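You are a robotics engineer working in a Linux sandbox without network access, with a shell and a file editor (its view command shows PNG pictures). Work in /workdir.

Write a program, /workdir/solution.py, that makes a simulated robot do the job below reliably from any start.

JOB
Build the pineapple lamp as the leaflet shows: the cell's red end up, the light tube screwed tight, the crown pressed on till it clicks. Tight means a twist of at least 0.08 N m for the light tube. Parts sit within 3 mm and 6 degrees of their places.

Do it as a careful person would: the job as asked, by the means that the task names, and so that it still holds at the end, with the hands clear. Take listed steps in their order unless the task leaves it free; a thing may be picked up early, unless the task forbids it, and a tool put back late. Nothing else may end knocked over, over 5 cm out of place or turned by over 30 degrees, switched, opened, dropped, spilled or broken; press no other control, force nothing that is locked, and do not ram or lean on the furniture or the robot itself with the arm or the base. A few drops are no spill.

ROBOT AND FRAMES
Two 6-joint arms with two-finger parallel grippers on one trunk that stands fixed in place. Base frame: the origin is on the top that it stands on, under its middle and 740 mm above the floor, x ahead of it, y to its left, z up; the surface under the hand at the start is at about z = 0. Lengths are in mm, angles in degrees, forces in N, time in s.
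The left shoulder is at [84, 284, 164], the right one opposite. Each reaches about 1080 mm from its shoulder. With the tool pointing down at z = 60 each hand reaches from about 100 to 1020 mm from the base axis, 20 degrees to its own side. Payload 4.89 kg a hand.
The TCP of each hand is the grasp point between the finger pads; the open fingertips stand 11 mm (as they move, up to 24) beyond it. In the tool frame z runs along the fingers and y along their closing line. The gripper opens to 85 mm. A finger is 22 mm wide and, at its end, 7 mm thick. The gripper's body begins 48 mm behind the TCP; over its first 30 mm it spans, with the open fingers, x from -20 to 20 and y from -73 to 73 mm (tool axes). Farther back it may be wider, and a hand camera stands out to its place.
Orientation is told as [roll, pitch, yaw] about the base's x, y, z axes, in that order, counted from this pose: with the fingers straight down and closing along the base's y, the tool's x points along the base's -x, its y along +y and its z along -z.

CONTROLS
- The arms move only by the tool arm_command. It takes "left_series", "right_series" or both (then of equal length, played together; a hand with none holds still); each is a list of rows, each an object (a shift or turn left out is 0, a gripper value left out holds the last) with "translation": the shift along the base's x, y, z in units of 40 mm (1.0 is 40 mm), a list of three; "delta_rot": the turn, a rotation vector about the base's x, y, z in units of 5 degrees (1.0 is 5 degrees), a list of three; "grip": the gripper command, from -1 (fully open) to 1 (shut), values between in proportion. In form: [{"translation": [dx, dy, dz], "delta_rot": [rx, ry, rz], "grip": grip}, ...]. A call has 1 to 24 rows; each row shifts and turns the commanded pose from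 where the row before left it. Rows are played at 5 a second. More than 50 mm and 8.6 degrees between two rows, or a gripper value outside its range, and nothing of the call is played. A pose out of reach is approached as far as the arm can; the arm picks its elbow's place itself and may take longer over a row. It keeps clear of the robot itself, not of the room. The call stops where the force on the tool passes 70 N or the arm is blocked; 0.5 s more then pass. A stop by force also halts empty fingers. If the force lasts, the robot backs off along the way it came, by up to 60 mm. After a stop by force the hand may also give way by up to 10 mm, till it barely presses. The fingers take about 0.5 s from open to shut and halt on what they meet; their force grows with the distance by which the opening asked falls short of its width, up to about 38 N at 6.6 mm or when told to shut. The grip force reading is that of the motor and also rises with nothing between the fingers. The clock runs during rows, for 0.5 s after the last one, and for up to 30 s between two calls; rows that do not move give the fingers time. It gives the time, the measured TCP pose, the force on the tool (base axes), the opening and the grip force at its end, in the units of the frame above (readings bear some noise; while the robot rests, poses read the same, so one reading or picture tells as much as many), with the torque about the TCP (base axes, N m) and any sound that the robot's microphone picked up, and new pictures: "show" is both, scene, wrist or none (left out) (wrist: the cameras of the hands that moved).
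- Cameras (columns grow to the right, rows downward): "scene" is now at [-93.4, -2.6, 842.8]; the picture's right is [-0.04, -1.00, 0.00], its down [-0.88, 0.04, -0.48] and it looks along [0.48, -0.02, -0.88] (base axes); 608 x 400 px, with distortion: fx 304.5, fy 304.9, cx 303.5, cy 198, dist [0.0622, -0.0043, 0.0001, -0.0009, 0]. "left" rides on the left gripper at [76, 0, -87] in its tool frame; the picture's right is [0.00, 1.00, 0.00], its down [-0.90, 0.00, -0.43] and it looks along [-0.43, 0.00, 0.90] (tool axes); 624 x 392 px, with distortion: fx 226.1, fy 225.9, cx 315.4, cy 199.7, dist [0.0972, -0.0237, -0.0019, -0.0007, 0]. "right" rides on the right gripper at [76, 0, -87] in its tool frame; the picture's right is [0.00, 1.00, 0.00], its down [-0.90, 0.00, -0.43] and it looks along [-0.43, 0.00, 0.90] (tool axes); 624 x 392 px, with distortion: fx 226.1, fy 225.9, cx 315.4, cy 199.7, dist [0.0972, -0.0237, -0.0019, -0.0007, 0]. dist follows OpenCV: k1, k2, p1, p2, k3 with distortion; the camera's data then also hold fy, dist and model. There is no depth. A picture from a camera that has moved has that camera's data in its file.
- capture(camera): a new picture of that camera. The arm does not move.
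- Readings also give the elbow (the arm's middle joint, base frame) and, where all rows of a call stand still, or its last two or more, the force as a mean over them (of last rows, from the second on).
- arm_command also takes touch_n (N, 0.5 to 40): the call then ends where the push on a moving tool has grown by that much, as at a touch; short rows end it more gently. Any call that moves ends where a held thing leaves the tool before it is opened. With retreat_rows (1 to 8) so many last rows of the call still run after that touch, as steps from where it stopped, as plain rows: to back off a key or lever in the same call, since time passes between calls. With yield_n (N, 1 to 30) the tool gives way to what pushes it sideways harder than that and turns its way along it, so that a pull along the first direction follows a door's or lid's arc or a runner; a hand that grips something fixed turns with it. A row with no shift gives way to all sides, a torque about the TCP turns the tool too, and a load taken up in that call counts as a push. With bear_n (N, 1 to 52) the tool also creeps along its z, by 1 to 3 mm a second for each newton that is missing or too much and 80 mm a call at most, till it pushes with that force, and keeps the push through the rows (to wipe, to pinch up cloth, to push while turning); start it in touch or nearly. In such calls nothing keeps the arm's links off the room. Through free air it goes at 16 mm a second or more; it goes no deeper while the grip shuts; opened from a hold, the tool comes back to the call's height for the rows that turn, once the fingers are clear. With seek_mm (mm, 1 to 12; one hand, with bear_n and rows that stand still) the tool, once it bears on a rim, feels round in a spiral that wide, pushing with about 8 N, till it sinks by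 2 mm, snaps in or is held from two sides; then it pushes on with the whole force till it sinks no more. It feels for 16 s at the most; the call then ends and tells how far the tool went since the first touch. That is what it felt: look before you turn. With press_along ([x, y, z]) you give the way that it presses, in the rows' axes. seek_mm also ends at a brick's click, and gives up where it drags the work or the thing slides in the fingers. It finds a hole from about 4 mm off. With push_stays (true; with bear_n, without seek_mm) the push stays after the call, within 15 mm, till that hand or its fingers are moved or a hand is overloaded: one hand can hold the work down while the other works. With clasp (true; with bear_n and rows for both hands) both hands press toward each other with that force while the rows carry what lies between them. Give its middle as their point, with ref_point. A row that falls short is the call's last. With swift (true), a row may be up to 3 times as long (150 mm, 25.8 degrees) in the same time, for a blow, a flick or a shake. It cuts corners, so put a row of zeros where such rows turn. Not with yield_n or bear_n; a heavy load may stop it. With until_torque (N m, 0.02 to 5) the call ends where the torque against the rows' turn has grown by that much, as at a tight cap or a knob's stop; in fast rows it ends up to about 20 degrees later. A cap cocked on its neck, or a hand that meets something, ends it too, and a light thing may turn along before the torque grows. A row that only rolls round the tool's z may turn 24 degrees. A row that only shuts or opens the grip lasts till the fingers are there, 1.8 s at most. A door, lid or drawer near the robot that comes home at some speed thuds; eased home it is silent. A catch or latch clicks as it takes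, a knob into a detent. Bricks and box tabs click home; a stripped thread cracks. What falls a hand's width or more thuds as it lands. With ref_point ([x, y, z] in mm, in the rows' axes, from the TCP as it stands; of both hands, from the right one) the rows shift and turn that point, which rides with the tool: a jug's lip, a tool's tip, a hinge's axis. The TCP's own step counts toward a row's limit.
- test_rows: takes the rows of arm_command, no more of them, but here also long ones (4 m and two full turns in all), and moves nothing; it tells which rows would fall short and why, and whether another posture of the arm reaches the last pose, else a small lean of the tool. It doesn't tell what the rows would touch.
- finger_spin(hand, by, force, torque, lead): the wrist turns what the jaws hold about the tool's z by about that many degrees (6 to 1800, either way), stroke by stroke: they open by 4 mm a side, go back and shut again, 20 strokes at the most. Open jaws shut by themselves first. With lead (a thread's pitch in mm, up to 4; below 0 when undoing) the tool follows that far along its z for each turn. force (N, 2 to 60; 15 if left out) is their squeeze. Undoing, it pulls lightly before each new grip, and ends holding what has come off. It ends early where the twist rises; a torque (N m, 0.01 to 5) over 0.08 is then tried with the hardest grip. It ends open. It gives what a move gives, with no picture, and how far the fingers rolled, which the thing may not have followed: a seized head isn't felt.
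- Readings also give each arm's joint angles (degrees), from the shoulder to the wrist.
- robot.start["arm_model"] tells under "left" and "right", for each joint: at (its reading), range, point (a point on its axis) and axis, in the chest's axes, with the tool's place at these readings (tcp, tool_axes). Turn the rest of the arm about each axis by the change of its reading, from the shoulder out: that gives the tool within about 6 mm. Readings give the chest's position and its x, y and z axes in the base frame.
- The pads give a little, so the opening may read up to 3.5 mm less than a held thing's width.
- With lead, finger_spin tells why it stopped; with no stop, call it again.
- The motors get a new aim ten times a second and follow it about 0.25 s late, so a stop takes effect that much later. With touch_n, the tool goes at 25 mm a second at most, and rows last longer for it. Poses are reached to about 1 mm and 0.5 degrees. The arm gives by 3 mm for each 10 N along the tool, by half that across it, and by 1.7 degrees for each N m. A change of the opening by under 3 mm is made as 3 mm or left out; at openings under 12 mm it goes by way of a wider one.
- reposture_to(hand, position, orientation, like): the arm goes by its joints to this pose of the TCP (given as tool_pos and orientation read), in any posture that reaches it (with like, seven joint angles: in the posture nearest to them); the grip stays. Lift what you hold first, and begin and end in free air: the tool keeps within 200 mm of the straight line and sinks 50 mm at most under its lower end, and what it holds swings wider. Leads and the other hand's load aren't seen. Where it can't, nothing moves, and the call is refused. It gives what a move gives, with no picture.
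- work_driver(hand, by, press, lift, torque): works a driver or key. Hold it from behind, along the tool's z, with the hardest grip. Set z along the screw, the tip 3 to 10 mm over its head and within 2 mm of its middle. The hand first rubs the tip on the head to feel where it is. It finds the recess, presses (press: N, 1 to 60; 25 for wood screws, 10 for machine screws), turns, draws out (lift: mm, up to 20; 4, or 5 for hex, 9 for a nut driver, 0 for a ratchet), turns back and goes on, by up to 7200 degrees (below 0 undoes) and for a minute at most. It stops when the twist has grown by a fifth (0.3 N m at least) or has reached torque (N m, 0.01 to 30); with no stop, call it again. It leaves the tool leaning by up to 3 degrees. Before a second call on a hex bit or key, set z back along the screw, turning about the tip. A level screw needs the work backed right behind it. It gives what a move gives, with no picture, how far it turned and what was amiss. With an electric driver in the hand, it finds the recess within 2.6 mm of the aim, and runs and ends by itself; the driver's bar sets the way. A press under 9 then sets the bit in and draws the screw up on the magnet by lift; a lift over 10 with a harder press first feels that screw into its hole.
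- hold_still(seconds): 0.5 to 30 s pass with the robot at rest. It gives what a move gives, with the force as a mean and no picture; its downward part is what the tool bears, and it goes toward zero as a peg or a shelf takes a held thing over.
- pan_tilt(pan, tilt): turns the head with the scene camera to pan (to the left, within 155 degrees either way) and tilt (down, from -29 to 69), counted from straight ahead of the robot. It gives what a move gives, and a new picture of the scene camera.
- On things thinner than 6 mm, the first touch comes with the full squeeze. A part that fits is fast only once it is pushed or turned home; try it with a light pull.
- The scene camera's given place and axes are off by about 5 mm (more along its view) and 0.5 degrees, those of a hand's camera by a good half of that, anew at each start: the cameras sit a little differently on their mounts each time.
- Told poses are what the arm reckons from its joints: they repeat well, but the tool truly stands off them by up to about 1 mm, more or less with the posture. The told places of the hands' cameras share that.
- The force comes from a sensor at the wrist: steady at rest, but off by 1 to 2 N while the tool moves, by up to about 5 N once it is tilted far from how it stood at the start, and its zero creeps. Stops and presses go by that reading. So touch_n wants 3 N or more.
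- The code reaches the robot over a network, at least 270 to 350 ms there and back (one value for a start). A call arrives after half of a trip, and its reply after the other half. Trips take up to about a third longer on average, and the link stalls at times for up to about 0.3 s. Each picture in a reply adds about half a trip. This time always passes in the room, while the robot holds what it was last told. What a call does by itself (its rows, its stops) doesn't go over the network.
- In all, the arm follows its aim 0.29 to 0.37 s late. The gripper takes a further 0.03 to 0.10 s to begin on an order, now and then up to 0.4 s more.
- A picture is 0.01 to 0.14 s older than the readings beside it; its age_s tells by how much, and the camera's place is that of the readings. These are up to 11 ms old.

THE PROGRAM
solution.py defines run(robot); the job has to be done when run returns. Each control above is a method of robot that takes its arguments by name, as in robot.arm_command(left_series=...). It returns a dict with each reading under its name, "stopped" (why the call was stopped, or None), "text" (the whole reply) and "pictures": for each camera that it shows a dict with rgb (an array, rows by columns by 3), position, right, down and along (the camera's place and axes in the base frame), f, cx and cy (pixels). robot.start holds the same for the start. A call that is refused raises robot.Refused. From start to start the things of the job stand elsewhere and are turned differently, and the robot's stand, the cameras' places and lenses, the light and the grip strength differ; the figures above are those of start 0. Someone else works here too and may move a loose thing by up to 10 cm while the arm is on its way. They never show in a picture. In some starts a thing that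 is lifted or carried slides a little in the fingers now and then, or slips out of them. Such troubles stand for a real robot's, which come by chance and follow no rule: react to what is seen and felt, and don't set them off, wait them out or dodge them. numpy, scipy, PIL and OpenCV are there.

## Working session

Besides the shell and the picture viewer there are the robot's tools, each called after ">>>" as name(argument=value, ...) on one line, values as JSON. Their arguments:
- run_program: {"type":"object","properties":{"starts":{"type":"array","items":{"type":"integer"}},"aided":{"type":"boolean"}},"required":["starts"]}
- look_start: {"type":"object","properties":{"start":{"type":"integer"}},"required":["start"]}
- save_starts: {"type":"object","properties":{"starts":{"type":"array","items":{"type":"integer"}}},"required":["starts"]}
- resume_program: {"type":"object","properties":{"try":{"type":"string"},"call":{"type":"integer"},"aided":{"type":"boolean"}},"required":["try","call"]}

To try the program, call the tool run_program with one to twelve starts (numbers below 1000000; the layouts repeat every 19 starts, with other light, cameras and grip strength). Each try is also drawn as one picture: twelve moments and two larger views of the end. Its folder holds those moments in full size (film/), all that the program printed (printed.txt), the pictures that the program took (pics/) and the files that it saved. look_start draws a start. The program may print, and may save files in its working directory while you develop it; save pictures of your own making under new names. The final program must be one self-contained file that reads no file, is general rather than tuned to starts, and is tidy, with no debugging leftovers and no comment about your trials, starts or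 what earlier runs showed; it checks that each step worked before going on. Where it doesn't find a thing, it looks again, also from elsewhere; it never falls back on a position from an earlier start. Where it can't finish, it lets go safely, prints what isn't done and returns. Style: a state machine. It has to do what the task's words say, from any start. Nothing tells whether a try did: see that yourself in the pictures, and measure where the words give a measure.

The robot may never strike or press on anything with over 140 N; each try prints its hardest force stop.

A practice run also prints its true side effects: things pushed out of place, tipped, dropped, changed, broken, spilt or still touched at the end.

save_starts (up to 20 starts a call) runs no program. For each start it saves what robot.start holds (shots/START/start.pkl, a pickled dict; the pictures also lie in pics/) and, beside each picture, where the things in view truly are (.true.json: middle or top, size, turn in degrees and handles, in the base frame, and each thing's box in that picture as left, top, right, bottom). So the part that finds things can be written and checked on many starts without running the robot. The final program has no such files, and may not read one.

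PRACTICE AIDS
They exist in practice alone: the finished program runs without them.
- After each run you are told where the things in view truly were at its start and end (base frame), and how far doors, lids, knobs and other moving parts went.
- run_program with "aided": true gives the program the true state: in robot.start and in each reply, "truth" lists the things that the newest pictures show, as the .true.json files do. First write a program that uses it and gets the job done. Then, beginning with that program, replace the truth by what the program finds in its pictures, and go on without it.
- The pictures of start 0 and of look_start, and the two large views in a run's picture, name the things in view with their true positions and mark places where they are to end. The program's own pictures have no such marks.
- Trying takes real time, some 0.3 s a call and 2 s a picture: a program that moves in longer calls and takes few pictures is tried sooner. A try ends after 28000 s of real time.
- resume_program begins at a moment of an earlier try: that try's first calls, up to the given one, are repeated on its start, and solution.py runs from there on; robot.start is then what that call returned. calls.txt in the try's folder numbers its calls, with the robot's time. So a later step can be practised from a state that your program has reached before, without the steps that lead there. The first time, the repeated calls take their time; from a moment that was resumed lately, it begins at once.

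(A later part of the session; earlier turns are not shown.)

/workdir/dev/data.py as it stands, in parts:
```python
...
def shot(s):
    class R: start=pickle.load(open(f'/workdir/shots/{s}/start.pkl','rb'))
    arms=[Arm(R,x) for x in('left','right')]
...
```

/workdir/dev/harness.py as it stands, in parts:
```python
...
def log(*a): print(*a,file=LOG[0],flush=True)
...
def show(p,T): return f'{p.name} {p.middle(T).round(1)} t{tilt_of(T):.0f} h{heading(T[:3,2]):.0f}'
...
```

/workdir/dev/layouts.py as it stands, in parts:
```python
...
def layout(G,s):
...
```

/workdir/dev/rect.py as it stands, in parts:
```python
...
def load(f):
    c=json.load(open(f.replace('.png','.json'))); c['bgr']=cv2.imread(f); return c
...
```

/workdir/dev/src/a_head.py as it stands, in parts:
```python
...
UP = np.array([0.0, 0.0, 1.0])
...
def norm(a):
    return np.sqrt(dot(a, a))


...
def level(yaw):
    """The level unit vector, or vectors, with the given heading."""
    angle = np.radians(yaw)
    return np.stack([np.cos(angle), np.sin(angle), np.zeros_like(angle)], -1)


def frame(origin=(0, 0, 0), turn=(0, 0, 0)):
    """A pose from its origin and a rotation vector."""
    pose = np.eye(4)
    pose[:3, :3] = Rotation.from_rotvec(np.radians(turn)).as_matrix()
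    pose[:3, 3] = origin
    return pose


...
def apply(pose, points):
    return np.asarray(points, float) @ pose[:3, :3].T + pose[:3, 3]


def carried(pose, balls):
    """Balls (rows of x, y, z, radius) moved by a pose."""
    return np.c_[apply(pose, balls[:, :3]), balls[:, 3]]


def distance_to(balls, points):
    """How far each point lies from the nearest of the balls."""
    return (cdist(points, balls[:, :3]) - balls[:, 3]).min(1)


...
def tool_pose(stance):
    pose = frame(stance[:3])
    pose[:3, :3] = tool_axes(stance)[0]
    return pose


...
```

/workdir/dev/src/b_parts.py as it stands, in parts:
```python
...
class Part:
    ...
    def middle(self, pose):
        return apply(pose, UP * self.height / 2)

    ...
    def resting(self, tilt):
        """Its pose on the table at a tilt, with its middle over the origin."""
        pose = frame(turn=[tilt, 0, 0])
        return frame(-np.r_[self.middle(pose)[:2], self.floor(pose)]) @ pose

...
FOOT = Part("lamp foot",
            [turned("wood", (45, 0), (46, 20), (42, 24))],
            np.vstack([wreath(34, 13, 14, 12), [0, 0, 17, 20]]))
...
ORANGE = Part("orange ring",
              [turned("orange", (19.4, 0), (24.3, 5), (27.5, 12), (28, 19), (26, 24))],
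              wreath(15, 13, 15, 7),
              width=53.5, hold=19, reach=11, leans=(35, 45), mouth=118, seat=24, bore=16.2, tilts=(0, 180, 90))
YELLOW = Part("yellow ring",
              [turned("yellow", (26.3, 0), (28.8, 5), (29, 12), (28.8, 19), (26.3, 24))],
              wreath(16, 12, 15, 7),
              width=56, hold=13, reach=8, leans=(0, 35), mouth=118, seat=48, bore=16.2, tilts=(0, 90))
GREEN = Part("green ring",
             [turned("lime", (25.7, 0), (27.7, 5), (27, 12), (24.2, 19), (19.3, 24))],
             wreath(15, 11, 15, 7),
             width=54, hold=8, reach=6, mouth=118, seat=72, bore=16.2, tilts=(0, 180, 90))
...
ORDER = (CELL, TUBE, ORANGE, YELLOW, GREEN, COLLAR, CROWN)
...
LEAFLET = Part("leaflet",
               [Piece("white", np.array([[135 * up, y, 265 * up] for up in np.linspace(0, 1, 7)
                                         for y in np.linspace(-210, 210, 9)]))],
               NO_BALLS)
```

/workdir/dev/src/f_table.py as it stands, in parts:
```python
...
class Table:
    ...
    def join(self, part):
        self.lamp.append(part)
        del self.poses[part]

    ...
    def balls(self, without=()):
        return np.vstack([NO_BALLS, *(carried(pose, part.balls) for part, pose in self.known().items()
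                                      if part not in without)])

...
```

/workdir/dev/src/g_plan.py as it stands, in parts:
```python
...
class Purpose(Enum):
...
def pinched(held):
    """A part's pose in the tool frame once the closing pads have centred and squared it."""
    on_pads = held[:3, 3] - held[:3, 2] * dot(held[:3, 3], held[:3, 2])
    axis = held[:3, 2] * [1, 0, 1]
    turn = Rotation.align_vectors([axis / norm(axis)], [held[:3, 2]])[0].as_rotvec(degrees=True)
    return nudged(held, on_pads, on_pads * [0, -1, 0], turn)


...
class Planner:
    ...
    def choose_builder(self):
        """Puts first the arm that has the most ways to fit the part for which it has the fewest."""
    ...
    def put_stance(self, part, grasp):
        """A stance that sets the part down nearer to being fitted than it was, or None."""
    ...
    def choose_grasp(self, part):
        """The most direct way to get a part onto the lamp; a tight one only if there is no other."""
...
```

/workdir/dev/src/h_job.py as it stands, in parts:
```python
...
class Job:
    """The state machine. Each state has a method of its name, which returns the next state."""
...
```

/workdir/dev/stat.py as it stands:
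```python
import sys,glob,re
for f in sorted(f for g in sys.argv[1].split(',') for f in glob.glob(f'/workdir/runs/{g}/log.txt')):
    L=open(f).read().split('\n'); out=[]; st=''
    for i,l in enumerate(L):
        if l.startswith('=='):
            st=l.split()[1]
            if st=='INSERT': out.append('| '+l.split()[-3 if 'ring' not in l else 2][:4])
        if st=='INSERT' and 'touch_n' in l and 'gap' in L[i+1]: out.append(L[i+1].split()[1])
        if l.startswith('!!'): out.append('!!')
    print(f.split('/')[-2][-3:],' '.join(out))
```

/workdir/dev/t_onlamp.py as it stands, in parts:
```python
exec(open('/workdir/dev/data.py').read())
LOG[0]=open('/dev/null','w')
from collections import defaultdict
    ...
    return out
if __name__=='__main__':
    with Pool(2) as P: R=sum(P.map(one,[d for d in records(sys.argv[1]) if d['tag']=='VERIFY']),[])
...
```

>>> run_program(starts=[115,116,117,118,119,120,121,122,123,124,125,126])

```text
start 115: the program ran to its end; ended at 567 s after 291 calls; force stops 0; side effects: none; picture: runs/020_start115/film.png
truly, at the start (base frame, mm): lamp foot middle [172.0, 205.0, 17.0], turned -100.0 degrees; lamp cell middle [292.0, 6.0, 25.0], turned -111.0 degrees; orange crystal ring middle [386.0, 15.0, 12.0], turned -165.0 degrees; yellow crystal ring middle [197.0, 21.0, 12.0], turned -154.0 degrees; green crystal ring middle [347.0, 104.0, 12.0], turned 46.0 degrees; leaf collar middle [402.0, 256.0, 10.0], turned -89.0 degrees; light tube middle [275.0, -167.0, 15.0], turned -174.0 degrees; leaf crown middle [420.0, -233.0, 15.0], turned 148.0 degrees; sealed bead pot middle [690.0, 500.0, 39.0], turned -90.0 degrees; sealed bead pot middle [710.0, 410.0, 39.0], turned -90.0 degrees; leaflet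 middle [632.0, 85.0, 133.0], turned -97.0 degrees; sealed bead pot middle [680.0, 780.0, 39.0], turned -90.0 degrees
truly, at the end (base frame, mm): lamp foot middle [170.0, 202.0, 17.0], turned -112.0 degrees; orange crystal ring middle [170.0, 201.0, 36.0], turned -160.0 degrees; yellow crystal ring middle [170.0, 202.0, 60.0], turned -79.0 degrees; green crystal ring middle [170.0, 202.0, 84.0], turned 30.0 degrees; leaf collar middle [170.0, 201.0, 106.0], turned 149.0 degrees; leaf crown middle [170.0, 202.0, 137.0], turned -131.0 degrees
The cell is fitted.
The light tube is fitted.
The orange ring is fitted.
The yellow ring is fitted.
The green ring is fitted.
Setback: the left arm stopped: stopped in row 4 (left hand): the held thing left the tool; the commanded pose is now the measured one
The leaf collar is fitted.
The leaf crown is fitted.
The lamp is built.
calls 291 real 711 cpu 40

start 116: the program ran to its end; ended at 564 s after 281 calls; force stops 0; side effects: none; picture: runs/020_start116/film.png
truly, at the start (base frame, mm): lamp foot middle [131.0, 62.0, 17.0], turned -98.0 degrees; lamp cell middle [327.0, 180.0, 25.0], turned -154.0 degrees; orange crystal ring middle [215.0, -124.0, 12.0], turned 127.0 degrees; yellow crystal ring middle [16.0, -96.0, 12.0], turned 97.0 degrees; green crystal ring middle [312.0, 106.0, 12.0], turned -77.0 degrees; leaf collar middle [234.0, 200.0, 10.0], turned 140.0 degrees; light tube middle [104.0, 179.0, 15.0], turned 126.0 degrees; leaf crown middle [300.0, -9.0, 15.0], turned 36.0 degrees; sealed bead pot middle [610.0, 510.0, 39.0], turned -90.0 degrees; sealed bead pot middle [590.0, 600.0, 39.0], turned -90.0 degrees; leaflet middle [527.0, 179.0, 133.0], turned -101.0 degrees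; sealed bead pot middle [600.0, -360.0, 39.0], turned -90.0 degrees
truly, at the end (base frame, mm): lamp foot middle [133.0, 62.0, 17.0], turned -100.0 degrees; lamp cell middle [133.0, 62.0, 33.0], turned -155.0 degrees; orange crystal ring middle [133.0, 63.0, 36.0], turned 142.0 degrees; yellow crystal ring middle [132.0, 63.0, 60.0], turned 82.0 degrees; green crystal ring middle [132.0, 62.0, 84.0], turned -62.0 degrees; leaf collar middle [132.0, 63.0, 106.0], turned 150.0 degrees; light tube middle [133.0, 62.0, 71.0], turned -38.0 degrees; leaf crown middle [133.0, 62.0, 137.0], turned -31.0 degrees
The cell is fitted.
The light tube is fitted.
The orange ring is fitted.
The yellow ring is fitted.
The green ring is fitted.
The leaf collar is fitted.
The leaf crown is fitted.
The lamp is built.
calls 281 real 699 cpu 50

start 117: the program ran to its end; ended at 525 s after 260 calls; force stops 0; side effects: none; picture: runs/020_start117/film.png
truly, at the start (base frame, mm): lamp foot middle [278.0, 67.0, 17.0], turned 81.0 degrees; orange crystal ring middle [249.0, -211.0, 12.0], turned -37.0 degrees; yellow crystal ring middle [380.0, 32.0, 12.0], turned 85.0 degrees; green crystal ring middle [175.0, -50.0, 12.0], turned 45.0 degrees; leaf collar middle [293.0, 210.0, 10.0], turned 121.0 degrees; light tube middle [155.0, 121.0, 15.0], turned 178.0 degrees; leaf crown middle [265.0, -63.0, 15.0], turned -18.0 degrees; sealed bead pot middle [660.0, 460.0, 39.0], turned -90.0 degrees; sealed bead pot middle [640.0, 550.0, 39.0], turned -90.0 degrees; leaflet middle [532.0, 88.0, 133.0], turned -90.0 degrees; sealed bead pot middle [650.0, -410.0, 39.0], turned -90.0 degrees
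truly, at the end (base frame, mm): lamp foot middle [278.0, 67.0, 17.0], turned 80.0 degrees; lamp cell middle [278.0, 67.0, 33.0], turned -69.0 degrees; orange crystal ring middle [278.0, 67.0, 36.0], turned -7.0 degrees; yellow crystal ring middle [278.0, 67.0, 60.0], turned 116.0 degrees; green crystal ring middle [278.0, 67.0, 84.0], turned 60.0 degrees; leaf collar middle [278.0, 67.0, 106.0], turned 91.0 degrees; light tube middle [278.0, 67.0, 71.0], turned -76.0 degrees; leaf crown middle [278.0, 67.0, 137.0], turned -45.0 degrees
The cell is fitted.
The light tube is fitted.
The orange ring is fitted.
The yellow ring is fitted.
The green ring is fitted.
The leaf collar is fitted.
The leaf crown is fitted.
The lamp is built.
calls 260 real 674 cpu 46

start 118: the program ran to its end; ended at 533 s after 288 calls; force stops 0; side effects: none; picture: runs/020_start118/film.png
truly, at the start (base frame, mm): lamp foot middle [398.0, 204.0, 17.0], turned -145.0 degrees; lamp cell middle [223.0, 267.0, 25.0], turned -131.0 degrees; orange crystal ring middle [265.0, -29.0, 12.0], turned -80.0 degrees; yellow crystal ring middle [385.0, -74.0, 12.0], turned 176.0 degrees; green crystal ring middle [461.0, -177.0, 12.0], turned -118.0 degrees; leaf collar middle [259.0, 114.0, 10.0], turned 132.0 degrees; light tube middle [363.0, 71.0, 15.0], turned -56.0 degrees; leaf crown middle [360.0, -175.0, 15.0], turned -125.0 degrees; leaflet middle [622.0, 95.0, 133.0], turned -89.0 degrees; sealed bead pot middle [710.0, 410.0, 39.0], turned -90.0 degrees; sealed bead pot middle [690.0, 500.0, 39.0], turned -90.0 degrees
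truly, at the end (base frame, mm): lamp foot middle [398.0, 202.0, 17.0], turned -164.0 degrees; orange crystal ring middle [398.0, 202.0, 36.0], turned -50.0 degrees; yellow crystal ring middle [397.0, 202.0, 60.0], turned 148.0 degrees; green crystal ring middle [397.0, 202.0, 84.0], turned -89.0 degrees; leaf collar middle [398.0, 202.0, 106.0], turned 159.0 degrees; leaf crown middle [398.0, 202.0, 137.0], turned -136.0 degrees
The cell is fitted.
The light tube is fitted.
The orange ring is fitted.
Setback: the yellow ring is not between the pads
The yellow ring is fitted.
The green ring is fitted.
The leaf collar is fitted.
The leaf crown is fitted.
The lamp is built.
calls 288 real 655 cpu 49

start 119: the program ran to its end; ended at 525 s after 268 calls; force stops 0; side effects: none; picture: runs/020_start119/film.png
truly, at the start (base frame, mm): lamp foot middle [178.0, 85.0, 17.0], turned 66.0 degrees; lamp cell middle [114.0, 224.0, 25.0], turned -120.0 degrees; yellow crystal ring middle [308.0, 63.0, 12.0], turned -107.0 degrees; green crystal ring middle [240.0, -165.0, 12.0], turned 21.0 degrees; leaf collar middle [355.0, 201.0, 10.0], turned 8.0 degrees; light tube middle [331.0, -20.0, 15.0], turned -167.0 degrees; leaf crown middle [387.0, -196.0, 15.0], turned -167.0 degrees; sealed bead pot middle [600.0, -460.0, 39.0], turned -90.0 degrees; leaflet middle [558.0, -3.0, 133.0], turned -93.0 degrees
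truly, at the end (base frame, mm): lamp foot middle [180.0, 88.0, 17.0], turned 57.0 degrees; yellow crystal ring middle [180.0, 87.0, 60.0], turned -92.0 degrees; green crystal ring middle [180.0, 88.0, 84.0], turned 45.0 degrees; leaf collar middle [180.0, 87.0, 106.0], turned 15.0 degrees; light tube middle [180.0, 88.0, 71.0], turned 79.0 degrees; leaf crown middle [180.0, 88.0, 137.0], turned -29.0 degrees
The cell is fitted.
The light tube is fitted.
The orange ring is fitted.
The yellow ring is fitted.
The green ring is fitted.
The leaf collar is fitted.
The leaf crown is fitted.
The lamp is built.
calls 268 real 685 cpu 39

start 120: the program ran to its end; ended at 503 s after 275 calls; force stops 0; side effects: none; picture: runs/020_start120/film.png
truly, at the start (base frame, mm): lamp foot middle [305.0, 81.0, 17.0], turned 134.0 degrees; lamp cell middle [206.0, 118.0, 25.0], turned -72.0 degrees; orange crystal ring middle [421.0, -331.0, 12.0], turned -119.0 degrees; yellow crystal ring middle [302.0, -136.0, 12.0], turned 152.0 degrees; green crystal ring middle [265.0, -49.0, 12.0], turned 7.0 degrees; leaf collar middle [429.0, 4.0, 10.0], turned -125.0 degrees; light tube middle [243.0, 256.0, 15.0], turned 145.0 degrees; leaf crown middle [110.0, -247.0, 15.0], turned 159.0 degrees; leaflet middle [616.0, 38.0, 133.0], turned -86.0 degrees; sealed bead pot middle [710.0, 410.0, 39.0], turned -90.0 degrees; sealed bead pot middle [690.0, 500.0, 39.0], turned -90.0 degrees; sealed bead pot middle [700.0, -460.0, 39.0], turned -90.0 degrees
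truly, at the end (base frame, mm): lamp foot middle [306.0, 81.0, 17.0], turned 140.0 degrees; orange crystal ring middle [306.0, 81.0, 36.0], turned -74.0 degrees; yellow crystal ring middle [306.0, 81.0, 60.0], turned 137.0 degrees; green crystal ring middle [305.0, 81.0, 84.0], turned 7.0 degrees; leaf collar middle [305.0, 81.0, 106.0], turned -134.0 degrees; leaf crown middle [306.0, 81.0, 137.0], turned -46.0 degrees
The cell is fitted.
The light tube is fitted.
The orange ring is fitted.
The yellow ring is fitted.
The green ring is fitted.
The leaf collar is fitted.
The leaf crown is fitted.
The lamp is built.
calls 275 real 641 cpu 41

start 121: the program ran to its end; ended at 577 s after 295 calls; force stops 0; side effects: none; picture: runs/020_start121/film.png
truly, at the start (base frame, mm): lamp foot middle [297.0, 126.0, 17.0], turned 52.0 degrees; lamp cell middle [335.0, 336.0, 25.0], turned -158.0 degrees; orange crystal ring middle [255.0, -157.0, 12.0], turned 111.0 degrees; yellow crystal ring middle [359.0, -1.0, 12.0], turned 38.0 degrees; green crystal ring middle [355.0, 256.0, 12.0], turned -140.0 degrees; leaf collar middle [167.0, 109.0, 10.0], turned -103.0 degrees; light tube middle [188.0, 305.0, 15.0], turned -132.0 degrees; leaf crown middle [89.0, 48.0, 15.0], turned 169.0 degrees; leaflet middle [554.0, 223.0, 133.0], turned -93.0 degrees; sealed bead pot middle [640.0, 650.0, 39.0], turned -90.0 degrees; sealed bead pot middle [660.0, 560.0, 39.0], turned -90.0 degrees
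truly, at the end (base frame, mm): lamp foot middle [297.0, 125.0, 17.0], turned 55.0 degrees; orange crystal ring middle [297.0, 126.0, 36.0], turned 140.0 degrees; yellow crystal ring middle [296.0, 126.0, 60.0], turned 52.0 degrees; green crystal ring middle [297.0, 126.0, 84.0], turned -170.0 degrees; leaf collar middle [297.0, 126.0, 106.0], turned -120.0 degrees; leaf crown middle [297.0, 125.0, 137.0], turned 117.0 degrees
The cell is fitted.
The light tube is fitted.
The orange ring is fitted.
The yellow ring is fitted.
The green ring is fitted.
The leaf collar is fitted.
The leaf crown is fitted.
The lamp is built.
calls 295 real 715 cpu 40

start 122: the program ran to its end; ended at 590 s after 296 calls; force stops 0; side effects: none; picture: runs/020_start122/film.png
truly, at the start (base frame, mm): lamp foot middle [136.0, -119.0, 17.0], turned 94.0 degrees; lamp cell middle [447.0, -70.0, 25.0], turned 103.0 degrees; orange crystal ring middle [297.0, -164.0, 12.0], turned -68.0 degrees; yellow crystal ring middle [332.0, 188.0, 12.0], turned -5.0 degrees; green crystal ring middle [310.0, 50.0, 12.0], turned -112.0 degrees; leaf collar middle [402.0, 14.0, 10.0], turned -60.0 degrees; light tube middle [360.0, 391.0, 15.0], turned 144.0 degrees; leaf crown middle [213.0, 192.0, 15.0], turned 109.0 degrees; sealed bead pot middle [700.0, -360.0, 39.0], turned -90.0 degrees; leaflet middle [637.0, 84.0, 133.0], turned -86.0 degrees; sealed bead pot middle [710.0, 510.0, 39.0], turned -90.0 degrees
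truly, at the end (base frame, mm): lamp foot middle [136.0, -121.0, 17.0], turned 91.0 degrees; orange crystal ring middle [136.0, -121.0, 36.0], turned -84.0 degrees; yellow crystal ring middle [136.0, -121.0, 60.0], turned -37.0 degrees; green crystal ring middle [135.0, -121.0, 84.0], turned -143.0 degrees; leaf collar middle [136.0, -120.0, 106.0], turned -128.0 degrees; leaf crown middle [136.0, -121.0, 137.0], turned -152.0 degrees
The cell is fitted.
The light tube is fitted.
The orange ring is fitted.
Setback: the yellow ring is not between the pads
The yellow ring is fitted.
The green ring is fitted.
The leaf collar is fitted.
The leaf crown is fitted.
The lamp is built.
calls 296 real 741 cpu 49

start 123: the program ran to its end; ended at 644 s after 347 calls; force stops 0; side effects: none; picture: runs/020_start123/film.png
truly, at the start (base frame, mm): lamp foot middle [199.0, 112.0, 17.0], turned 8.0 degrees; lamp cell middle [350.0, 59.0, 25.0], turned 129.0 degrees; orange crystal ring middle [400.0, -72.0, 12.0], turned 104.0 degrees; yellow crystal ring middle [276.0, 233.0, 12.0], turned -159.0 degrees; green crystal ring middle [418.0, -221.0, 12.0], turned 94.0 degrees; leaf collar middle [447.0, 313.0, 10.0], turned 125.0 degrees; light tube middle [378.0, 174.0, 15.0], turned 3.0 degrees; leaf crown middle [156.0, 6.0, 15.0], turned -139.0 degrees; leaflet middle [608.0, 97.0, 133.0], turned -89.0 degrees; sealed bead pot middle [700.0, -360.0, 39.0], turned -90.0 degrees; sealed bead pot middle [710.0, 510.0, 39.0], turned -90.0 degrees
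truly, at the end (base frame, mm): lamp foot middle [201.0, 112.0, 17.0], turned -1.0 degrees; lamp cell middle [201.0, 113.0, 33.0], turned 132.0 degrees; orange crystal ring middle [202.0, 113.0, 36.0], turned 135.0 degrees; yellow crystal ring middle [201.0, 113.0, 60.0], turned -164.0 degrees; green crystal ring middle [201.0, 113.0, 84.0], turned 131.0 degrees; leaf collar middle [201.0, 113.0, 106.0], turned 149.0 degrees; light tube middle [201.0, 112.0, 71.0], turned 39.0 degrees; leaf crown middle [201.0, 112.0, 137.0], turned 151.0 degrees
The cell is fitted.
Setback: the right arm stopped: stopped in row 4 (right hand): the held thing left the tool; the commanded pose is now the measured one
The light tube is fitted.
The orange ring is fitted.
The yellow ring is fitted.
The green ring is fitted.
The leaf collar is fitted.
The leaf crown is fitted.
The lamp is built.
calls 347 real 860 cpu 50

start 124: the program ran to its end; ended at 644 s after 335 calls; force stops 0; side effects: none; picture: runs/020_start124/film.png
truly, at the start (base frame, mm): lamp foot middle [2.0, 128.0, 17.0], turned 109.0 degrees; lamp cell middle [142.0, 299.0, 25.0], turned -12.0 degrees; orange crystal ring middle [258.0, 136.0, 12.0], turned -119.0 degrees; yellow crystal ring middle [235.0, -144.0, 12.0], turned 156.0 degrees; green crystal ring middle [154.0, 62.0, 12.0], turned -33.0 degrees; leaf collar middle [264.0, -2.0, 10.0], turned -116.0 degrees; light tube middle [351.0, 262.0, 15.0], turned 48.0 degrees; leaf crown middle [107.0, -30.0, 15.0], turned 145.0 degrees; leaflet middle [443.0, -38.0, 133.0], turned -91.0 degrees; sealed bead pot middle [540.0, 600.0, 39.0], turned -90.0 degrees; sealed bead pot middle [560.0, 510.0, 39.0], turned -90.0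 degrees; sealed bead pot middle [530.0, 880.0, 39.0], turned -90.0 degrees
truly, at the end (base frame, mm): lamp foot middle [-90.0, 127.0, 17.0], turned 111.0 degrees; orange crystal ring middle [-89.0, 127.0, 36.0], turned 121.0 degrees; yellow crystal ring middle [-89.0, 127.0, 60.0], turned 126.0 degrees; green crystal ring middle [-90.0, 126.0, 84.0], turned -63.0 degrees; leaf collar middle [-90.0, 127.0, 106.0], turned -180.0 degrees; leaf crown middle [-90.0, 127.0, 137.0], turned -88.0 degrees
The cell is fitted.
The light tube is fitted.
The orange ring is fitted.
The yellow ring is fitted.
The green ring is fitted.
The leaf collar is fitted.
The leaf crown is fitted.
The lamp is built.
calls 335 real 794 cpu 51

start 125: the program ran to its end; ended at 622 s after 306 calls; force stops 0; side effects: none; picture: runs/020_start125/film.png
truly, at the start (base frame, mm): lamp foot middle [122.0, 83.0, 17.0], turned 109.0 degrees; lamp cell middle [269.0, 117.0, 25.0], turned 131.0 degrees; orange crystal ring middle [251.0, -186.0, 12.0], turned 53.0 degrees; yellow crystal ring middle [278.0, 29.0, 12.0], turned 48.0 degrees; green crystal ring middle [111.0, -62.0, 12.0], turned 119.0 degrees; leaf collar middle [141.0, 243.0, 10.0], turned 16.0 degrees; leaf crown middle [26.0, -162.0, 15.0], turned 48.0 degrees; sealed bead pot middle [560.0, 510.0, 39.0], turned -90.0 degrees; sealed bead pot middle [540.0, 600.0, 39.0], turned -90.0 degrees; leaflet middle [456.0, 155.0, 133.0], turned -93.0 degrees; sealed bead pot middle [550.0, -360.0, 39.0], turned -90.0 degrees
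truly, at the end (base frame, mm): lamp foot middle [122.0, 83.0, 17.0], turned 115.0 degrees; orange crystal ring middle [123.0, 83.0, 36.0], turned 112.0 degrees; yellow crystal ring middle [123.0, 83.0, 60.0], turned 78.0 degrees; green crystal ring middle [122.0, 83.0, 84.0], turned 90.0 degrees; leaf collar middle [122.0, 83.0, 106.0], turned 30.0 degrees; leaf crown middle [122.0, 83.0, 137.0], turned -15.0 degrees
The cell is fitted.
The light tube is fitted.
The orange ring is fitted.
The yellow ring is fitted.
The green ring is fitted.
The leaf collar is fitted.
The leaf crown is fitted.
The lamp is built.
calls 306 real 773 cpu 51

start 126: the program ran to its end; ended at 476 s after 251 calls; force stops 0; side effects: none; picture: runs/020_start126/film.png
truly, at the start (base frame, mm): lamp foot middle [242.0, -59.0, 17.0], turned -177.0 degrees; lamp cell middle [237.0, 229.0, 25.0], turned 125.0 degrees; orange crystal ring middle [384.0, 124.0, 12.0], turned 10.0 degrees; yellow crystal ring middle [228.0, -168.0, 12.0], turned -135.0 degrees; green crystal ring middle [347.0, -13.0, 12.0], turned 78.0 degrees; leaf collar middle [196.0, 106.0, 10.0], turned 43.0 degrees; light tube middle [451.0, -3.0, 15.0], turned -127.0 degrees; leaf crown middle [305.0, -279.0, 15.0], turned 20.0 degrees; leaflet middle [630.0, -35.0, 133.0], turned -94.0 degrees; sealed bead pot middle [700.0, -460.0, 39.0], turned -90.0 degrees; sealed bead pot middle [710.0, 410.0, 39.0], turned -90.0 degrees; sealed bead pot middle [690.0, 500.0, 39.0], turned -90.0 degrees
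truly, at the end (base frame, mm): lamp foot middle [242.0, -59.0, 17.0], turned -175.0 degrees; orange crystal ring middle [242.0, -59.0, 36.0], turned 10.0 degrees; yellow crystal ring middle [243.0, -58.0, 60.0], turned -120.0 degrees; green crystal ring middle [243.0, -58.0, 84.0], turned 111.0 degrees; leaf collar middle [243.0, -58.0, 106.0], turned 44.0 degrees; light tube middle [242.0, -59.0, 71.0], turned 77.0 degrees; leaf crown middle [242.0, -59.0, 137.0], turned -44.0 degrees
The cell is fitted.
The light tube is fitted.
The orange ring is fitted.
The yellow ring is fitted.
The green ring is fitted.
The leaf collar is fitted.
The leaf crown is fitted.
The lamp is built.
calls 251 real 619 cpu 39
```

```bash
cd /workdir && python dev/stat.py '020*'; cat > dev/meas.py <<'E'
import sys,glob,re,json
def F(l,k): return json.loads(re.search(k+r' (\[.*?\])',l)[1])
for f in sorted(f for g in sys.argv[1].split(',') for f in glob.glob(f'/workdir/runs/{g}/log.txt')):
    st='';tw=[];cr=[];other=set();n=0
    for l in open(f):
        if l.startswith('=='): st=l
        elif ' F [' in l:
            if 'SCREW' in st: tw.append((F(l,' T')[2],F(l,' F')[2],'torque grew' in l)); n+='until' in l
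            if 'crown' in st and 'snap' in l: cr.append((st.split()[1],prev,F(l,' F')[2]))
            prev=F(l,' F')[2]
            h=re.search(r' o [\d.]+ [\d.]+ (.*?) ?(stopped|$)',l)[1].strip()
            if h and not('crown' in st and h=='snap'): other.add(st.split()[1]+' '+st.split()[2]+':'+h)
    k=max(i for i,x in enumerate(tw) if x[2]) if tw else 0
    print(f.split('/')[-2][-3:],'strokes',n,'stops',sum(x[2] for x in tw),'twist',' '.join('%.2f'%(x[0]-tw[0][0]) for x in tw[k:]),'snap',cr,other or '')
E
python dev/meas.py '018*,019*,020*'; awk '/INSERT light/{f=1} /VERIFY light/{f=0} f' runs/020_start118/log.txt | cut -c1-160 | grep -v gap
```

```text
115 | cell 1.1 | tube 5.5 | oran 68.6 0.2 | yell 0.3 | gree 0.2 !! | coll 0.1 | crow 9.2 10.6 9.3 1.2
116 | cell 0.2 | tube 5.3 | oran -0.2 | yell -0.2 | gree 0.0 | coll 0.0 | crow 0.1
117 | cell -0.0 | tube 5.7 | oran 0.1 | yell -0.1 | gree 0.1 | coll -0.2 | crow 1.1
118 | cell -0.0 | tube 5.4 | oran -0.1 !! | yell -0.3 | gree -0.5 | coll -0.0 | crow -0.6
119 | cell -0.1 | tube 6.1 | oran 0.2 | yell 43.0 -0.1 | gree 0.4 | coll 19.8 -0.1 | crow 1.0
120 | cell 0.1 | tube 5.8 | oran -0.1 | yell -0.1 | gree -0.4 | coll -0.3 | crow 0.8
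121 | cell 1.2 | tube 5.6 | oran -0.1 | yell -0.1 | gree -0.0 | coll -0.1 | crow 9.0 8.8 8.8 1.1
122 | cell -0.2 | tube 5.9 | oran 0.0 !! | yell -0.1 | gree -0.2 | coll 19.7 -0.1 | crow 0.8
123 | cell 0.1 !! | tube 6.1 | oran 67.6 67.2 0.2 | yell -0.1 | gree 20.3 21.6 6.1 | coll 19.4 21.0 -0.3 | crow 9.1 1.0
124 | cell -0.0 | tube 5.5 | oran 0.3 | yell -0.3 | gree 0.1 | coll 19.5 -0.2 | crow 8.0 7.7 8.8 -0.0
125 | cell 0.3 | tube 5.5 | oran -0.2 | yell -0.0 | gree 0.2 | coll 0.1 | crow 1.3
126 | cell -0.2 | tube 5.6 | oran 0.0 | yell -0.1 | gree -0.1 | coll -0.2 | crow 1.4
100 strokes 5 stops 1 twist -0.09 -0.08 0.13 0.13 0.13 0.15 0.30 snap [('PRESS', 21.4, 21.8)] 
101 strokes 5 stops 1 twist -0.10 -0.07 0.14 0.14 0.17 0.23 snap [('PRESS', 15.3, 18.2)] 
102 strokes 5 stops 1 twist -0.06 -0.07 0.15 0.14 0.14 0.19 snap [('PRESS', 14.0, 16.2)] 
t30 strokes 5 stops 1 twist -0.09 -0.05 0.12 0.13 0.14 0.14 0.15 0.13 0.24 snap [('PRESS', 29.4, 29.8)] 
103 strokes 5 stops 1 twist -0.09 -0.08 0.13 0.13 0.15 0.14 0.25 snap [('PRESS', 20.7, 21.3)] 
104 strokes 5 stops 1 twist -0.07 -0.09 0.13 0.13 0.13 0.12 0.22 snap [('PRESS', 18.7, 20.2)] 
105 strokes 5 stops 1 twist -0.05 -0.05 0.14 0.16 0.20 snap [('PRESS', 27.3, 28.3)] 
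106 strokes 5 stops 1 twist -0.08 -0.07 0.07 0.07 0.09 0.10 0.10 0.13 0.15 0.14 0.14 0.28 snap [('PRESS', 28.0, 31.6)] 
107 strokes 5 stops 1 twist -0.08 -0.09 0.14 0.15 0.14 0.18 snap [('PRESS', 21.9, 23.1)] 
108 strokes 5 stops 1 twist -0.05 -0.04 0.16 0.16 0.16 0.16 0.22 snap [('PRESS', 16.5, 21.2)] 
109 strokes 5 stops 1 twist -0.09 -0.08 0.12 0.13 0.14 0.14 0.28 snap [('PRESS', 13.9, 15.6)] 
110 strokes 5 stops 1 twist -0.08 -0.05 0.14 0.15 0.14 0.13 0.25 snap [('PRESS', 21.4, 28.6)] 
111 strokes 5 stops 1 twist -0.06 0.02 0.12 0.20 snap [('PRESS', 14.5, 16.9)] {'ALIGN yellow:thud'}
112 strokes 5 stops 1 twist -0.08 -0.06 0.13 0.14 0.15 0.14 0.20 snap [('PRESS', 27.7, 29.9)] 
113 strokes 5 stops 1 twist -0.10 -0.06 0.12 0.11 0.10 0.17 0.24 snap [('PRESS', 16.2, 19.7)] 
114 strokes 5 stops 1 twist -0.08 -0.08 0.12 0.13 0.14 0.13 0.13 0.27 snap [('PRESS', 13.6, 16.6)] 
115 strokes 5 stops 1 twist -0.06 0.01 0.12 0.13 0.14 0.14 0.17 0.19 snap [('PRESS', 15.8, 20.7)] 
116 strokes 5 stops 1 twist -0.08 -0.07 0.10 0.13 0.14 0.13 0.14 0.13 0.24 snap [('PRESS', 23.8, 27.6)] 
117 strokes 5 stops 1 twist -0.05 -0.06 0.14 0.13 0.15 0.13 0.13 0.26 snap [('PRESS', 23.0, 25.2)] 
118 strokes 5 stops 1 twist -0.06 0.02 0.15 0.16 0.15 0.26 snap [('PRESS', 12.7, 17.3)] 
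119 strokes 5 stops 1 twist -0.07 -0.07 0.10 0.10 0.13 0.12 0.12 0.15 0.12 0.12 0.23 snap [('PRESS', 32.8, 32.6)] 
120 strokes 5 stops 1 twist -0.08 -0.02 0.12 0.13 0.13 0.26 snap [('PRESS', 32.4, 30.9)] 
121 strokes 5 stops 1 twist -0.07 -0.06 0.14 0.14 0.15 0.14 0.26 snap [('PRESS', 16.2, 18.6)] 
122 strokes 5 stops 1 twist -0.07 -0.05 0.11 0.13 0.14 0.14 0.13 0.14 0.21 snap [('PRESS', 24.5, 25.0)] 
123 strokes 5 stops 1 twist -0.06 -0.05 0.14 0.15 0.16 0.17 0.15 0.27 snap [('PRESS', 32.3, 35.4)] 
124 strokes 5 stops 1 twist -0.04 -0.06 0.16 0.15 0.21 snap [('PRESS', 21.6, 25.4)] 
125 strokes 5 stops 1 twist -0.10 -0.08 0.11 0.12 0.13 0.13 0.14 0.23 snap [('PRESS', 25.9, 29.7)] 
126 strokes 5 stops 1 twist -0.02 -0.04 0.17 0.17 0.31 snap [('PRESS', 27.8, 31.9)] 
== INSERT light tube cpu 26
   102 t188 l n3 [398.2, 203.8, 136.3] [0.0, -0.2, -15.1] F [-0.2, -0.2, -0.9] T [0.05, -0.02, -0.02] o 30.0 42.7  
   103 t192 l n20 touch_n=5 [398.6, 203.4, 94.1] [0.0, -0.2, -15.1] F [-0.3, -0.4, 0.2] T [0.05, -0.02, -0.01] o 30.0 42.7  stopped in row 17 (left hand): the f
== SCREW light tube cpu 26
   104 t194 l n3 [398.6, 203.4, 94.1] [0.0, -0.2, -15.1] F [-0.3, -0.2, 0.2] T [0.02, -0.02, -0.01] o 30.0 42.8  
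   105 t195 l n2 [398.7, 203.4, 94.1] [0.0, -0.1, -15.1] F [-1.5, 0.1, 5.6] T [0.07, 0.06, -0.02] o 30.0 42.9  
   106 t199 l n12 until_torque=0.08 [398.3, 203.7, 93.4] [-0.3, -0.1, -155.0] F [-5.1, 1.7, 9.1] T [-0.02, 0.03, 0.0] o 30.0 43.4  
   107 t200 l n1 [398.1, 203.7, 93.4] [-0.3, 0.0, -155.0] F [0.0, 0.2, 0.0] T [-0.02, -0.02, -0.01] o 44.5 0.0  
   108 t202 l n1 [399.2, 203.6, 92.3] [-0.3, 0.0, -155.0] F [-0.1, -0.1, -0.1] T [0.01, -0.01, 0.0] o 44.5 0.0  
   109 t205 l n14 [398.5, 203.7, 92.8] [0.0, 0.0, 125.0] F [-0.1, 0.0, -0.3] T [0.03, -0.01, -0.01] o 44.5 0.1  
   110 t207 l n1 [398.5, 203.9, 93.0] [-0.1, 0.0, 124.9] F [-1.7, 0.5, 0.1] T [0.01, -0.06, -0.01] o 29.6 42.8  
   111 t208 l n2 [398.5, 203.9, 93.0] [-0.1, 0.0, 124.9] F [-2.4, 0.7, 5.5] T [0.01, 0.01, -0.01] o 29.6 42.3  
   112 t215 l n24 until_torque=0.08 [400.2, 203.7, 91.6] [0.1, 0.2, -155.0] F [1.9, 1.0, 9.3] T [0.02, -0.14, 0.01] o 29.6 43.3  
   113 t217 l n1 [400.2, 203.7, 91.6] [0.1, 0.2, -155.0] F [-0.3, 0.1, -0.2] T [0.0, -0.05, -0.01] o 44.5 0.1  
   114 t218 l n1 [399.2, 203.8, 90.7] [0.1, 0.2, -155.0] F [0.0, 0.1, 0.1] T [0.01, 0.0, -0.01] o 44.5 0.1  
   115 t221 l n14 [398.3, 203.7, 90.2] [0.2, -0.1, 125.0] F [0.3, -0.2, -0.2] T [0.04, 0.03, -0.02] o 44.5 0.1  
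   116 t223 l n1 [398.6, 203.9, 90.2] [0.3, 0.0, 124.9] F [-0.4, -0.1, -0.2] T [-0.05, 0.1, -0.03] o 30.0 43.1  
   117 t224 l n2 [398.7, 204.0, 90.1] [0.4, 0.0, 124.9] F [-1.0, 0.9, 5.3] T [-0.09, 0.21, -0.04] o 30.0 43.0  
   118 t232 l n24 until_torque=0.08 [398.3, 203.9, 89.2] [-0.1, -0.3, -154.8] F [-6.6, 3.2, 11.8] T [0.02, 0.03, 0.01] o 30.0 43.0  
   119 t234 l n1 [398.2, 204.0, 89.1] [0.0, -0.3, -154.9] F [-0.2, -0.2, 0.1] T [0.04, -0.04, 0.01] o 44.5 0.1  
   120 t235 l n1 [398.2, 203.9, 88.2] [0.0, -0.3, -154.9] F [0.0, -0.2, 0.1] T [0.05, -0.01, -0.01] o 44.5 0.0  
   121 t239 l n14 [398.7, 203.8, 89.4] [0.1, 0.0, 124.8] F [-0.4, -0.2, -0.5] T [0.04, -0.07, -0.01] o 44.5 0.1  
   122 t241 l n1 [398.6, 204.0, 89.7] [0.0, 0.0, 124.7] F [-0.2, 0.1, -0.1] T [0.01, -0.04, -0.02] o 29.6 42.7  
   123 t242 l n2 [398.6, 204.0, 89.6] [0.0, 0.0, 124.7] F [-2.6, 0.7, 8.0] T [0.03, 0.01, -0.01] o 29.6 42.6  
   124 t251 l n24 until_torque=0.08 [401.0, 202.7, 88.4] [0.3, 0.2, -155.1] F [4.7, -3.6, 9.0] T [0.0, -0.17, -0.02] o 29.6 42.7  
   125 t253 l n1 [400.9, 202.5, 88.2] [0.2, 0.1, -155.2] F [-0.2, 0.2, -0.1] T [0.0, -0.03, -0.01] o 44.5 0.1  
   126 t254 l n1 [398.9, 203.4, 87.4] [0.2, 0.1, -155.2] F [-0.1, 0.1, -0.1] T [0.0, -0.02, 0.0] o 44.5 0.0  
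   127 t258 l n14 [398.8, 203.4, 87.0] [0.1, 0.0, 124.6] F [0.1, -0.1, -0.5] T [0.02, 0.03, 0.0] o 44.5 0.1  
   128 t260 l n1 [398.9, 203.5, 87.2] [0.1, 0.1, 124.8] F [0.1, 0.6, -0.3] T [-0.05, 0.02, 0.02] o 30.0 42.8  
   129 t261 l n2 [398.9, 203.5, 87.2] [0.1, 0.1, 124.8] F [-2.1, 0.8, 8.1] T [0.02, 0.11, 0.02] o 30.0 42.6  
   130 t264 l n24 until_torque=0.08 [398.9, 202.3, 86.6] [0.2, -0.1, 13.4] F [1.3, 1.0, 0.0] T [0.17, -0.06, -0.07] o 30.0 42.7  stopped in row 12 (left hand): 
   131 t265 l n2 [398.8, 202.2, 86.6] [0.2, -0.1, 13.5] F [-0.8, 0.1, 5.3] T [0.29, 0.03, 0.01] o 30.0 42.9  
   132 t267 l n3 [398.8, 202.2, 86.6] [0.2, 0.0, 11.7] F [-1.9, 0.0, 8.6] T [0.32, 0.03, 0.14] o 30.0 42.7  
   133 t268 l n3 [398.8, 202.2, 86.6] [0.1, 0.0, 9.7] F [-1.8, 0.1, 8.1] T [0.32, 0.05, 0.15] o 30.0 41.4  
   134 t270 l n3 [398.8, 202.1, 86.6] [0.1, 0.0, 7.7] F [-1.9, -0.1, 8.4] T [0.33, 0.05, 0.14] o 30.0 42.4  
   135 t271 l n3 [398.7, 202.1, 86.6] [0.1, 0.0, 5.8] F [-2.0, 0.0, 8.5] T [0.32, 0.05, 0.25] o 30.0 42.2  
== RELEASE light tube cpu 26
   136 t273 l n1 [398.7, 202.1, 86.5] [0.1, 0.0, 5.8] F [0.0, -0.1, -0.1] T [0.01, 0.01, 0.0] o 44.5 0.0  
   137 t275 l n7 [398.5, 202.2, 184.0] [-0.4, 0.0, 5.3] F [-0.4, 0.2, -0.4] T [-0.02, -0.05, 0.0] o 44.5 0.0  
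```

```bash
cd /workdir && cat dev/t_plan.py dev/layouts.py; grep -h 'update' runs/0{18,19,20}_*/log.txt | wc -l; python - <<'E'
import glob,pickle,numpy as np
# moves seen between first hand views and later
for f in sorted(glob.glob('/workdir/runs/0[12][089]_*')):
    if int(f.split('/')[-1][:3])<18: continue
    first={};out={}
    for v in sorted(glob.glob(f+'/v*.pkl')):
        d=pickle.load(open(v,'rb'))
        for k,T in d['poses'].items():
            if d['held'] is not None and k==d['part']: first[k]=None
            first.setdefault(k,T)
            if first[k] is not None and np.linalg.norm(T[:2,3]-first[k][:2,3])>30 and k not in out: out[k]=(first[k][:2,3].round().tolist(),T[:2,3].round().tolist(),d['tag'],d['part'])
    if out: print(f[-3:],out)
E
```

```text
import sys,time,pickle; sys.path.insert(0,'dev')
exec(open('solution.py').read())
import layouts
class R: pass
for s in range(19):
    t0=time.time()
    r=R(); r.start=pickle.load(open(f'shots/{s}/start.pkl','rb'))
    job=Job(r); L=layouts.layout(globals(),s); job.table.leaflet=L.pop(LEAFLET); job.table.poses=L
    job.planner.choose_builder(); line=f'{s:2d} {job.arms[0].side[0]} '
    for p in ORDER:
        if p not in L: line+='|   ?       '; continue
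        try:
            g=job.planner.choose_grasp(p); line+=f'|{g.purpose.name[0]}{g.arm.side[0]}{g.stance[4]:4.0f} r{job.planner.space(g.arm,p.gape,(p,)).room(g.stance,(0,33,66))[0]:3.0f}'
            sp=job.planner.space(g.arm,p.gape); w=sp.route(parked(g.arm.side),raised(g.stance,HOVER)); line+=str(len(w)) if w else 'X'
        except Setback: line+='|  NONE     '
        L[p]=L[FOOT]@frame(UP*p.seat); job.table.lamp.append(p)
    print(line,f'{time.time()-t0:.1f}')
import json,glob,numpy as np
NAMES={'lamp foot':'FOOT','lamp cell':'CELL','light tube':'TUBE','orange crystal ring':'ORANGE','yellow crystal ring':'YELLOW','green crystal ring':'GREEN','leaf collar':'COLLAR','leaf crown':'CROWN','leaflet':'LEAFLET'}
def true_pose(G,t):
    frame=G['frame']; n=NAMES[t['name']]; part=G[n]; c=np.array(t['centre'],float); UP=G['UP']
    if n=='LEAFLET': return frame(c*[1,1,0],UP*(t['yaw']+90))@frame([-96.5,0,0])
    h={'FOOT':33,'CELL':50,'TUBE':94,'COLLAR':20,'CROWN':60}.get(n,24)
    if t['tilt']<45: T=frame(c,UP*t['yaw'])
    elif n=='CROWN': T=frame(c,UP*t['yaw'])@frame(turn=[t['tilt'],0,0])
    else: T=frame(c,UP*t['yaw'])@frame(turn=[0,t['tilt'],0])
    return T@frame([0,0,-h/2])
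def layout(G,s):
    out={}
    for f in glob.glob(f'/workdir/shots/*/pics/*.true.json'):
        if int(f.split('/')[3])%19==s%19:
            for t in json.load(open(f))['things']:
                if t['name'] in NAMES: out[G[NAMES[t['name']]]]=true_pose(G,t)
    try:
        for t in json.load(open('/workdir/dev/extra.json')).get(str(s%19),[]): out[G[NAMES[t['name']]]]=true_pose(G,t)
    except FileNotFoundError: pass
    return out
830
101 {'yellow ring': ([303.0, -141.0], [213.0, -176.0], 'FIND', 'yellow ring')}
102 {'green ring': ([361.0, 259.0], [413.0, 281.0], 'PICK', 'cell')}
t30 {'lamp foot': ([122.0, 83.0], [168.0, 167.0], 'CALIBRATE', 'cell')}
103 {'leaf crown': ([236.0, 199.0], [182.0, 186.0], 'CALIBRATE', 'cell')}
104 {'yellow ring': ([283.0, 232.0], [307.0, 160.0], 'FIND', 'yellow ring')}
107 {'leaf crown': ([319.0, -302.0], [297.0, -245.0], 'CALIBRATE', 'cell')}
111 {'leaf crown': ([374.0, -125.0], [316.0, -113.0], 'CALIBRATE', 'cell'), 'lamp foot': ([160.0, 19.0], [132.0, -68.0], 'CALIBRATE', 'cell'), 'yellow ring': ([337.0, 22.0], [285.0, -15.0], 'SURVEY', 'yellow ring')}
112 {'lamp foot': ([229.0, 35.0], [190.0, 75.0], 'CALIBRATE', 'cell')}
113 {'light tube': ([149.0, 141.0], [183.0, 127.0], 'FIND', 'light tube')}
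115 {'light tube': ([322.0, -166.0], [267.0, -156.0], 'PICK', 'light tube')}
118 {'yellow ring': ([376.0, -71.0], [471.0, -79.0], 'FIND', 'yellow ring')}
119 {'green ring': ([240.0, -171.0], [295.0, -147.0], 'PICK', 'green ring')}
122 {'leaf crown': ([242.0, 212.0], [183.0, 184.0], 'CALIBRATE', 'cell'), 'yellow ring': ([337.0, 197.0], [290.0, 124.0], 'FIND', 'yellow ring')}
123 {'light tube': ([338.0, 165.0], [290.0, 111.0], 'PICK', 'light tube')}
124 {'lamp foot': ([7.0, 138.0], [-93.0, 126.0], 'CALIBRATE', 'cell')}
126 {'green ring': ([354.0, -21.0], [303.0, 27.0], 'CALIBRATE', 'cell')}
```

```bash
cd /workdir && export OMP_NUM_THREADS=1 && cat > dev/t_moved.py <<'E'
exec(open('/workdir/dev/data.py').read())
LOG[0]=open('/dev/null','w')
from multiprocessing import Pool
class R: pass
LAY={s:layouts.layout(globals(),s) for s in range(19)}
BASES=np.array([[60,-420,0,85],[60,420,0,85],[0,0,0,55.]])
def scatter(rng,L,leaf,p,far,tumble):
    for _ in range(200):
        rest=p.resting(rng.choice(p.tilts)) if tumble else frame(-p.middle(L[p])*[1,1,0])@L[p]
        spot=p.middle(L[p])*[1,1,0]+rng.uniform(*far)*level(rng.uniform(0,360)); T=frame(spot,UP*(rng.uniform(0,360) if tumble else 0))@rest
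        b=carried(T,p.balls); others=np.vstack([BASES,*(carried(L[q],q.balls) for q in L if q is not p)])
        if (distance_to(others,b[:,:3])-b[:,3]).min()>(-3 if tumble else 10) and (apply(np.linalg.inv(leaf),b[:,:3])[:,0]+b[:,3]).max()<0: return T
    return L[p]
def one(a):
    s,k,mode=a; rng=np.random.default_rng(1000*s+k)
    r=R(); r.start=pickle.load(open(f'/workdir/shots/{s}/start.pkl','rb'))
    job=Job(r); L=dict(LAY[s]); leaf=job.table.leaflet=L.pop(LEAFLET); job.table.poses=L; P=job.planner
    P.choose_builder(); note=''
    if mode=='foot':
        L[FOOT]=scatter(rng,L,leaf,FOOT,(50,100),False); note=f'foot {L[FOOT][:2,3].round()}'
        if 'rechoose' in sys.argv: P.choose_builder()
    if mode=='ring':
        for p in(ORANGE,YELLOW,GREEN):
            if p in L: L[p]=scatter(rng,L,leaf,p,(50,100),False)
    for p in ORDER:
        if p not in L: job.table.lamp.append(p); continue
        if mode=='drop': L[p]=scatter(rng,L,leaf,p,(0,120),True)
        ch=''
        try:
            for _ in range(6):
                g=P.choose_grasp(p); ch+=g.purpose.name[0]
                if g.purpose is Purpose.FIT: break
                st=P.put_stance(p,g); g.held=pinched(g.held); L[p]=tool_pose(st)@g.held
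            else: return f'{s} {k} LOOP {p.name} {ch} {note} {job.arms[0].side}'
        except Setback: return f'{s} {k} NONE {show(p,L[p])} {ch} {note} leaflet {leaf[:2,3].round()} gap {(distance_to(job.table.balls((p,)),carried(L[p],p.balls)[:,:3])-p.balls[:,3]).min():.0f}'
        job.table.join(p)
if __name__=='__main__':
    A=[(s,k,sys.argv[1]) for s in range(19) for k in range(int(sys.argv[2]))]
    with Pool(2) as P: O=[o for o in P.map(one,A,1) if o]
    print(len(O),'of',len(A)); print('\n'.join(O))
E
time python dev/t_moved.py foot 8;  time python dev/t_moved.py ring 3
```

```text
2 of 152
1 2 LOOP cell SSSSSS foot [129. 259.] left
1 3 LOOP cell SSSSSS foot [169. 264.] left
0 of 57

real	1m32.182s
user	2m57.268s
sys	0m0.349s

real	0m36.422s
user	1m9.095s
sys	0m0.244s
```

```bash
cd /workdir && export OMP_NUM_THREADS=1 && time python dev/t_moved.py foot 16 rechoose;  time python dev/t_moved.py drop 4
```

```text
0 of 304

22 of 76
0 0 LOOP cell SSSSSS  left
1 1 LOOP cell SSSSSS  left
4 0 LOOP cell SSSSSS  left
4 1 LOOP cell SSSSSS  left
4 3 NONE light tube [296.9  80.1  15. ] t90 h-115   leaflet [526.  93.] gap -0
5 2 NONE light tube [324.7  15.   15. ] t90 h42   leaflet [462.   2.] gap -2
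6 0 LOOP cell SSSSSS  right
6 1 LOOP cell SSSSSS  right
9 3 LOOP cell SSSSSS  right
10 2 LOOP cell SSSSSS  left
11 2 LOOP cell SSSSSS  right
12 1 LOOP cell SSSSSS  right
12 2 LOOP cell SSSSSS  right
13 0 LOOP cell SSSSSS  left
13 2 LOOP cell SSSSSS  left
13 3 LOOP cell SSSSSS  left
14 3 LOOP cell SSSSSS  right
15 2 LOOP cell SSSSSS  right
16 0 NONE cell [139.2  78.5   9. ] t90 h-67   leaflet [456. -21.] gap -3
16 2 LOOP cell SSSSSS  left
16 3 LOOP cell SSSSSS  left
17 0 NONE cell [259.9 228.9   9. ] t90 h173   leaflet [506. 186.] gap 6
real	4m25.147s
user	8m34.407s
sys	0m0.574s

real	1m39.319s
user	3m10.315s
sys	0m0.366s
```

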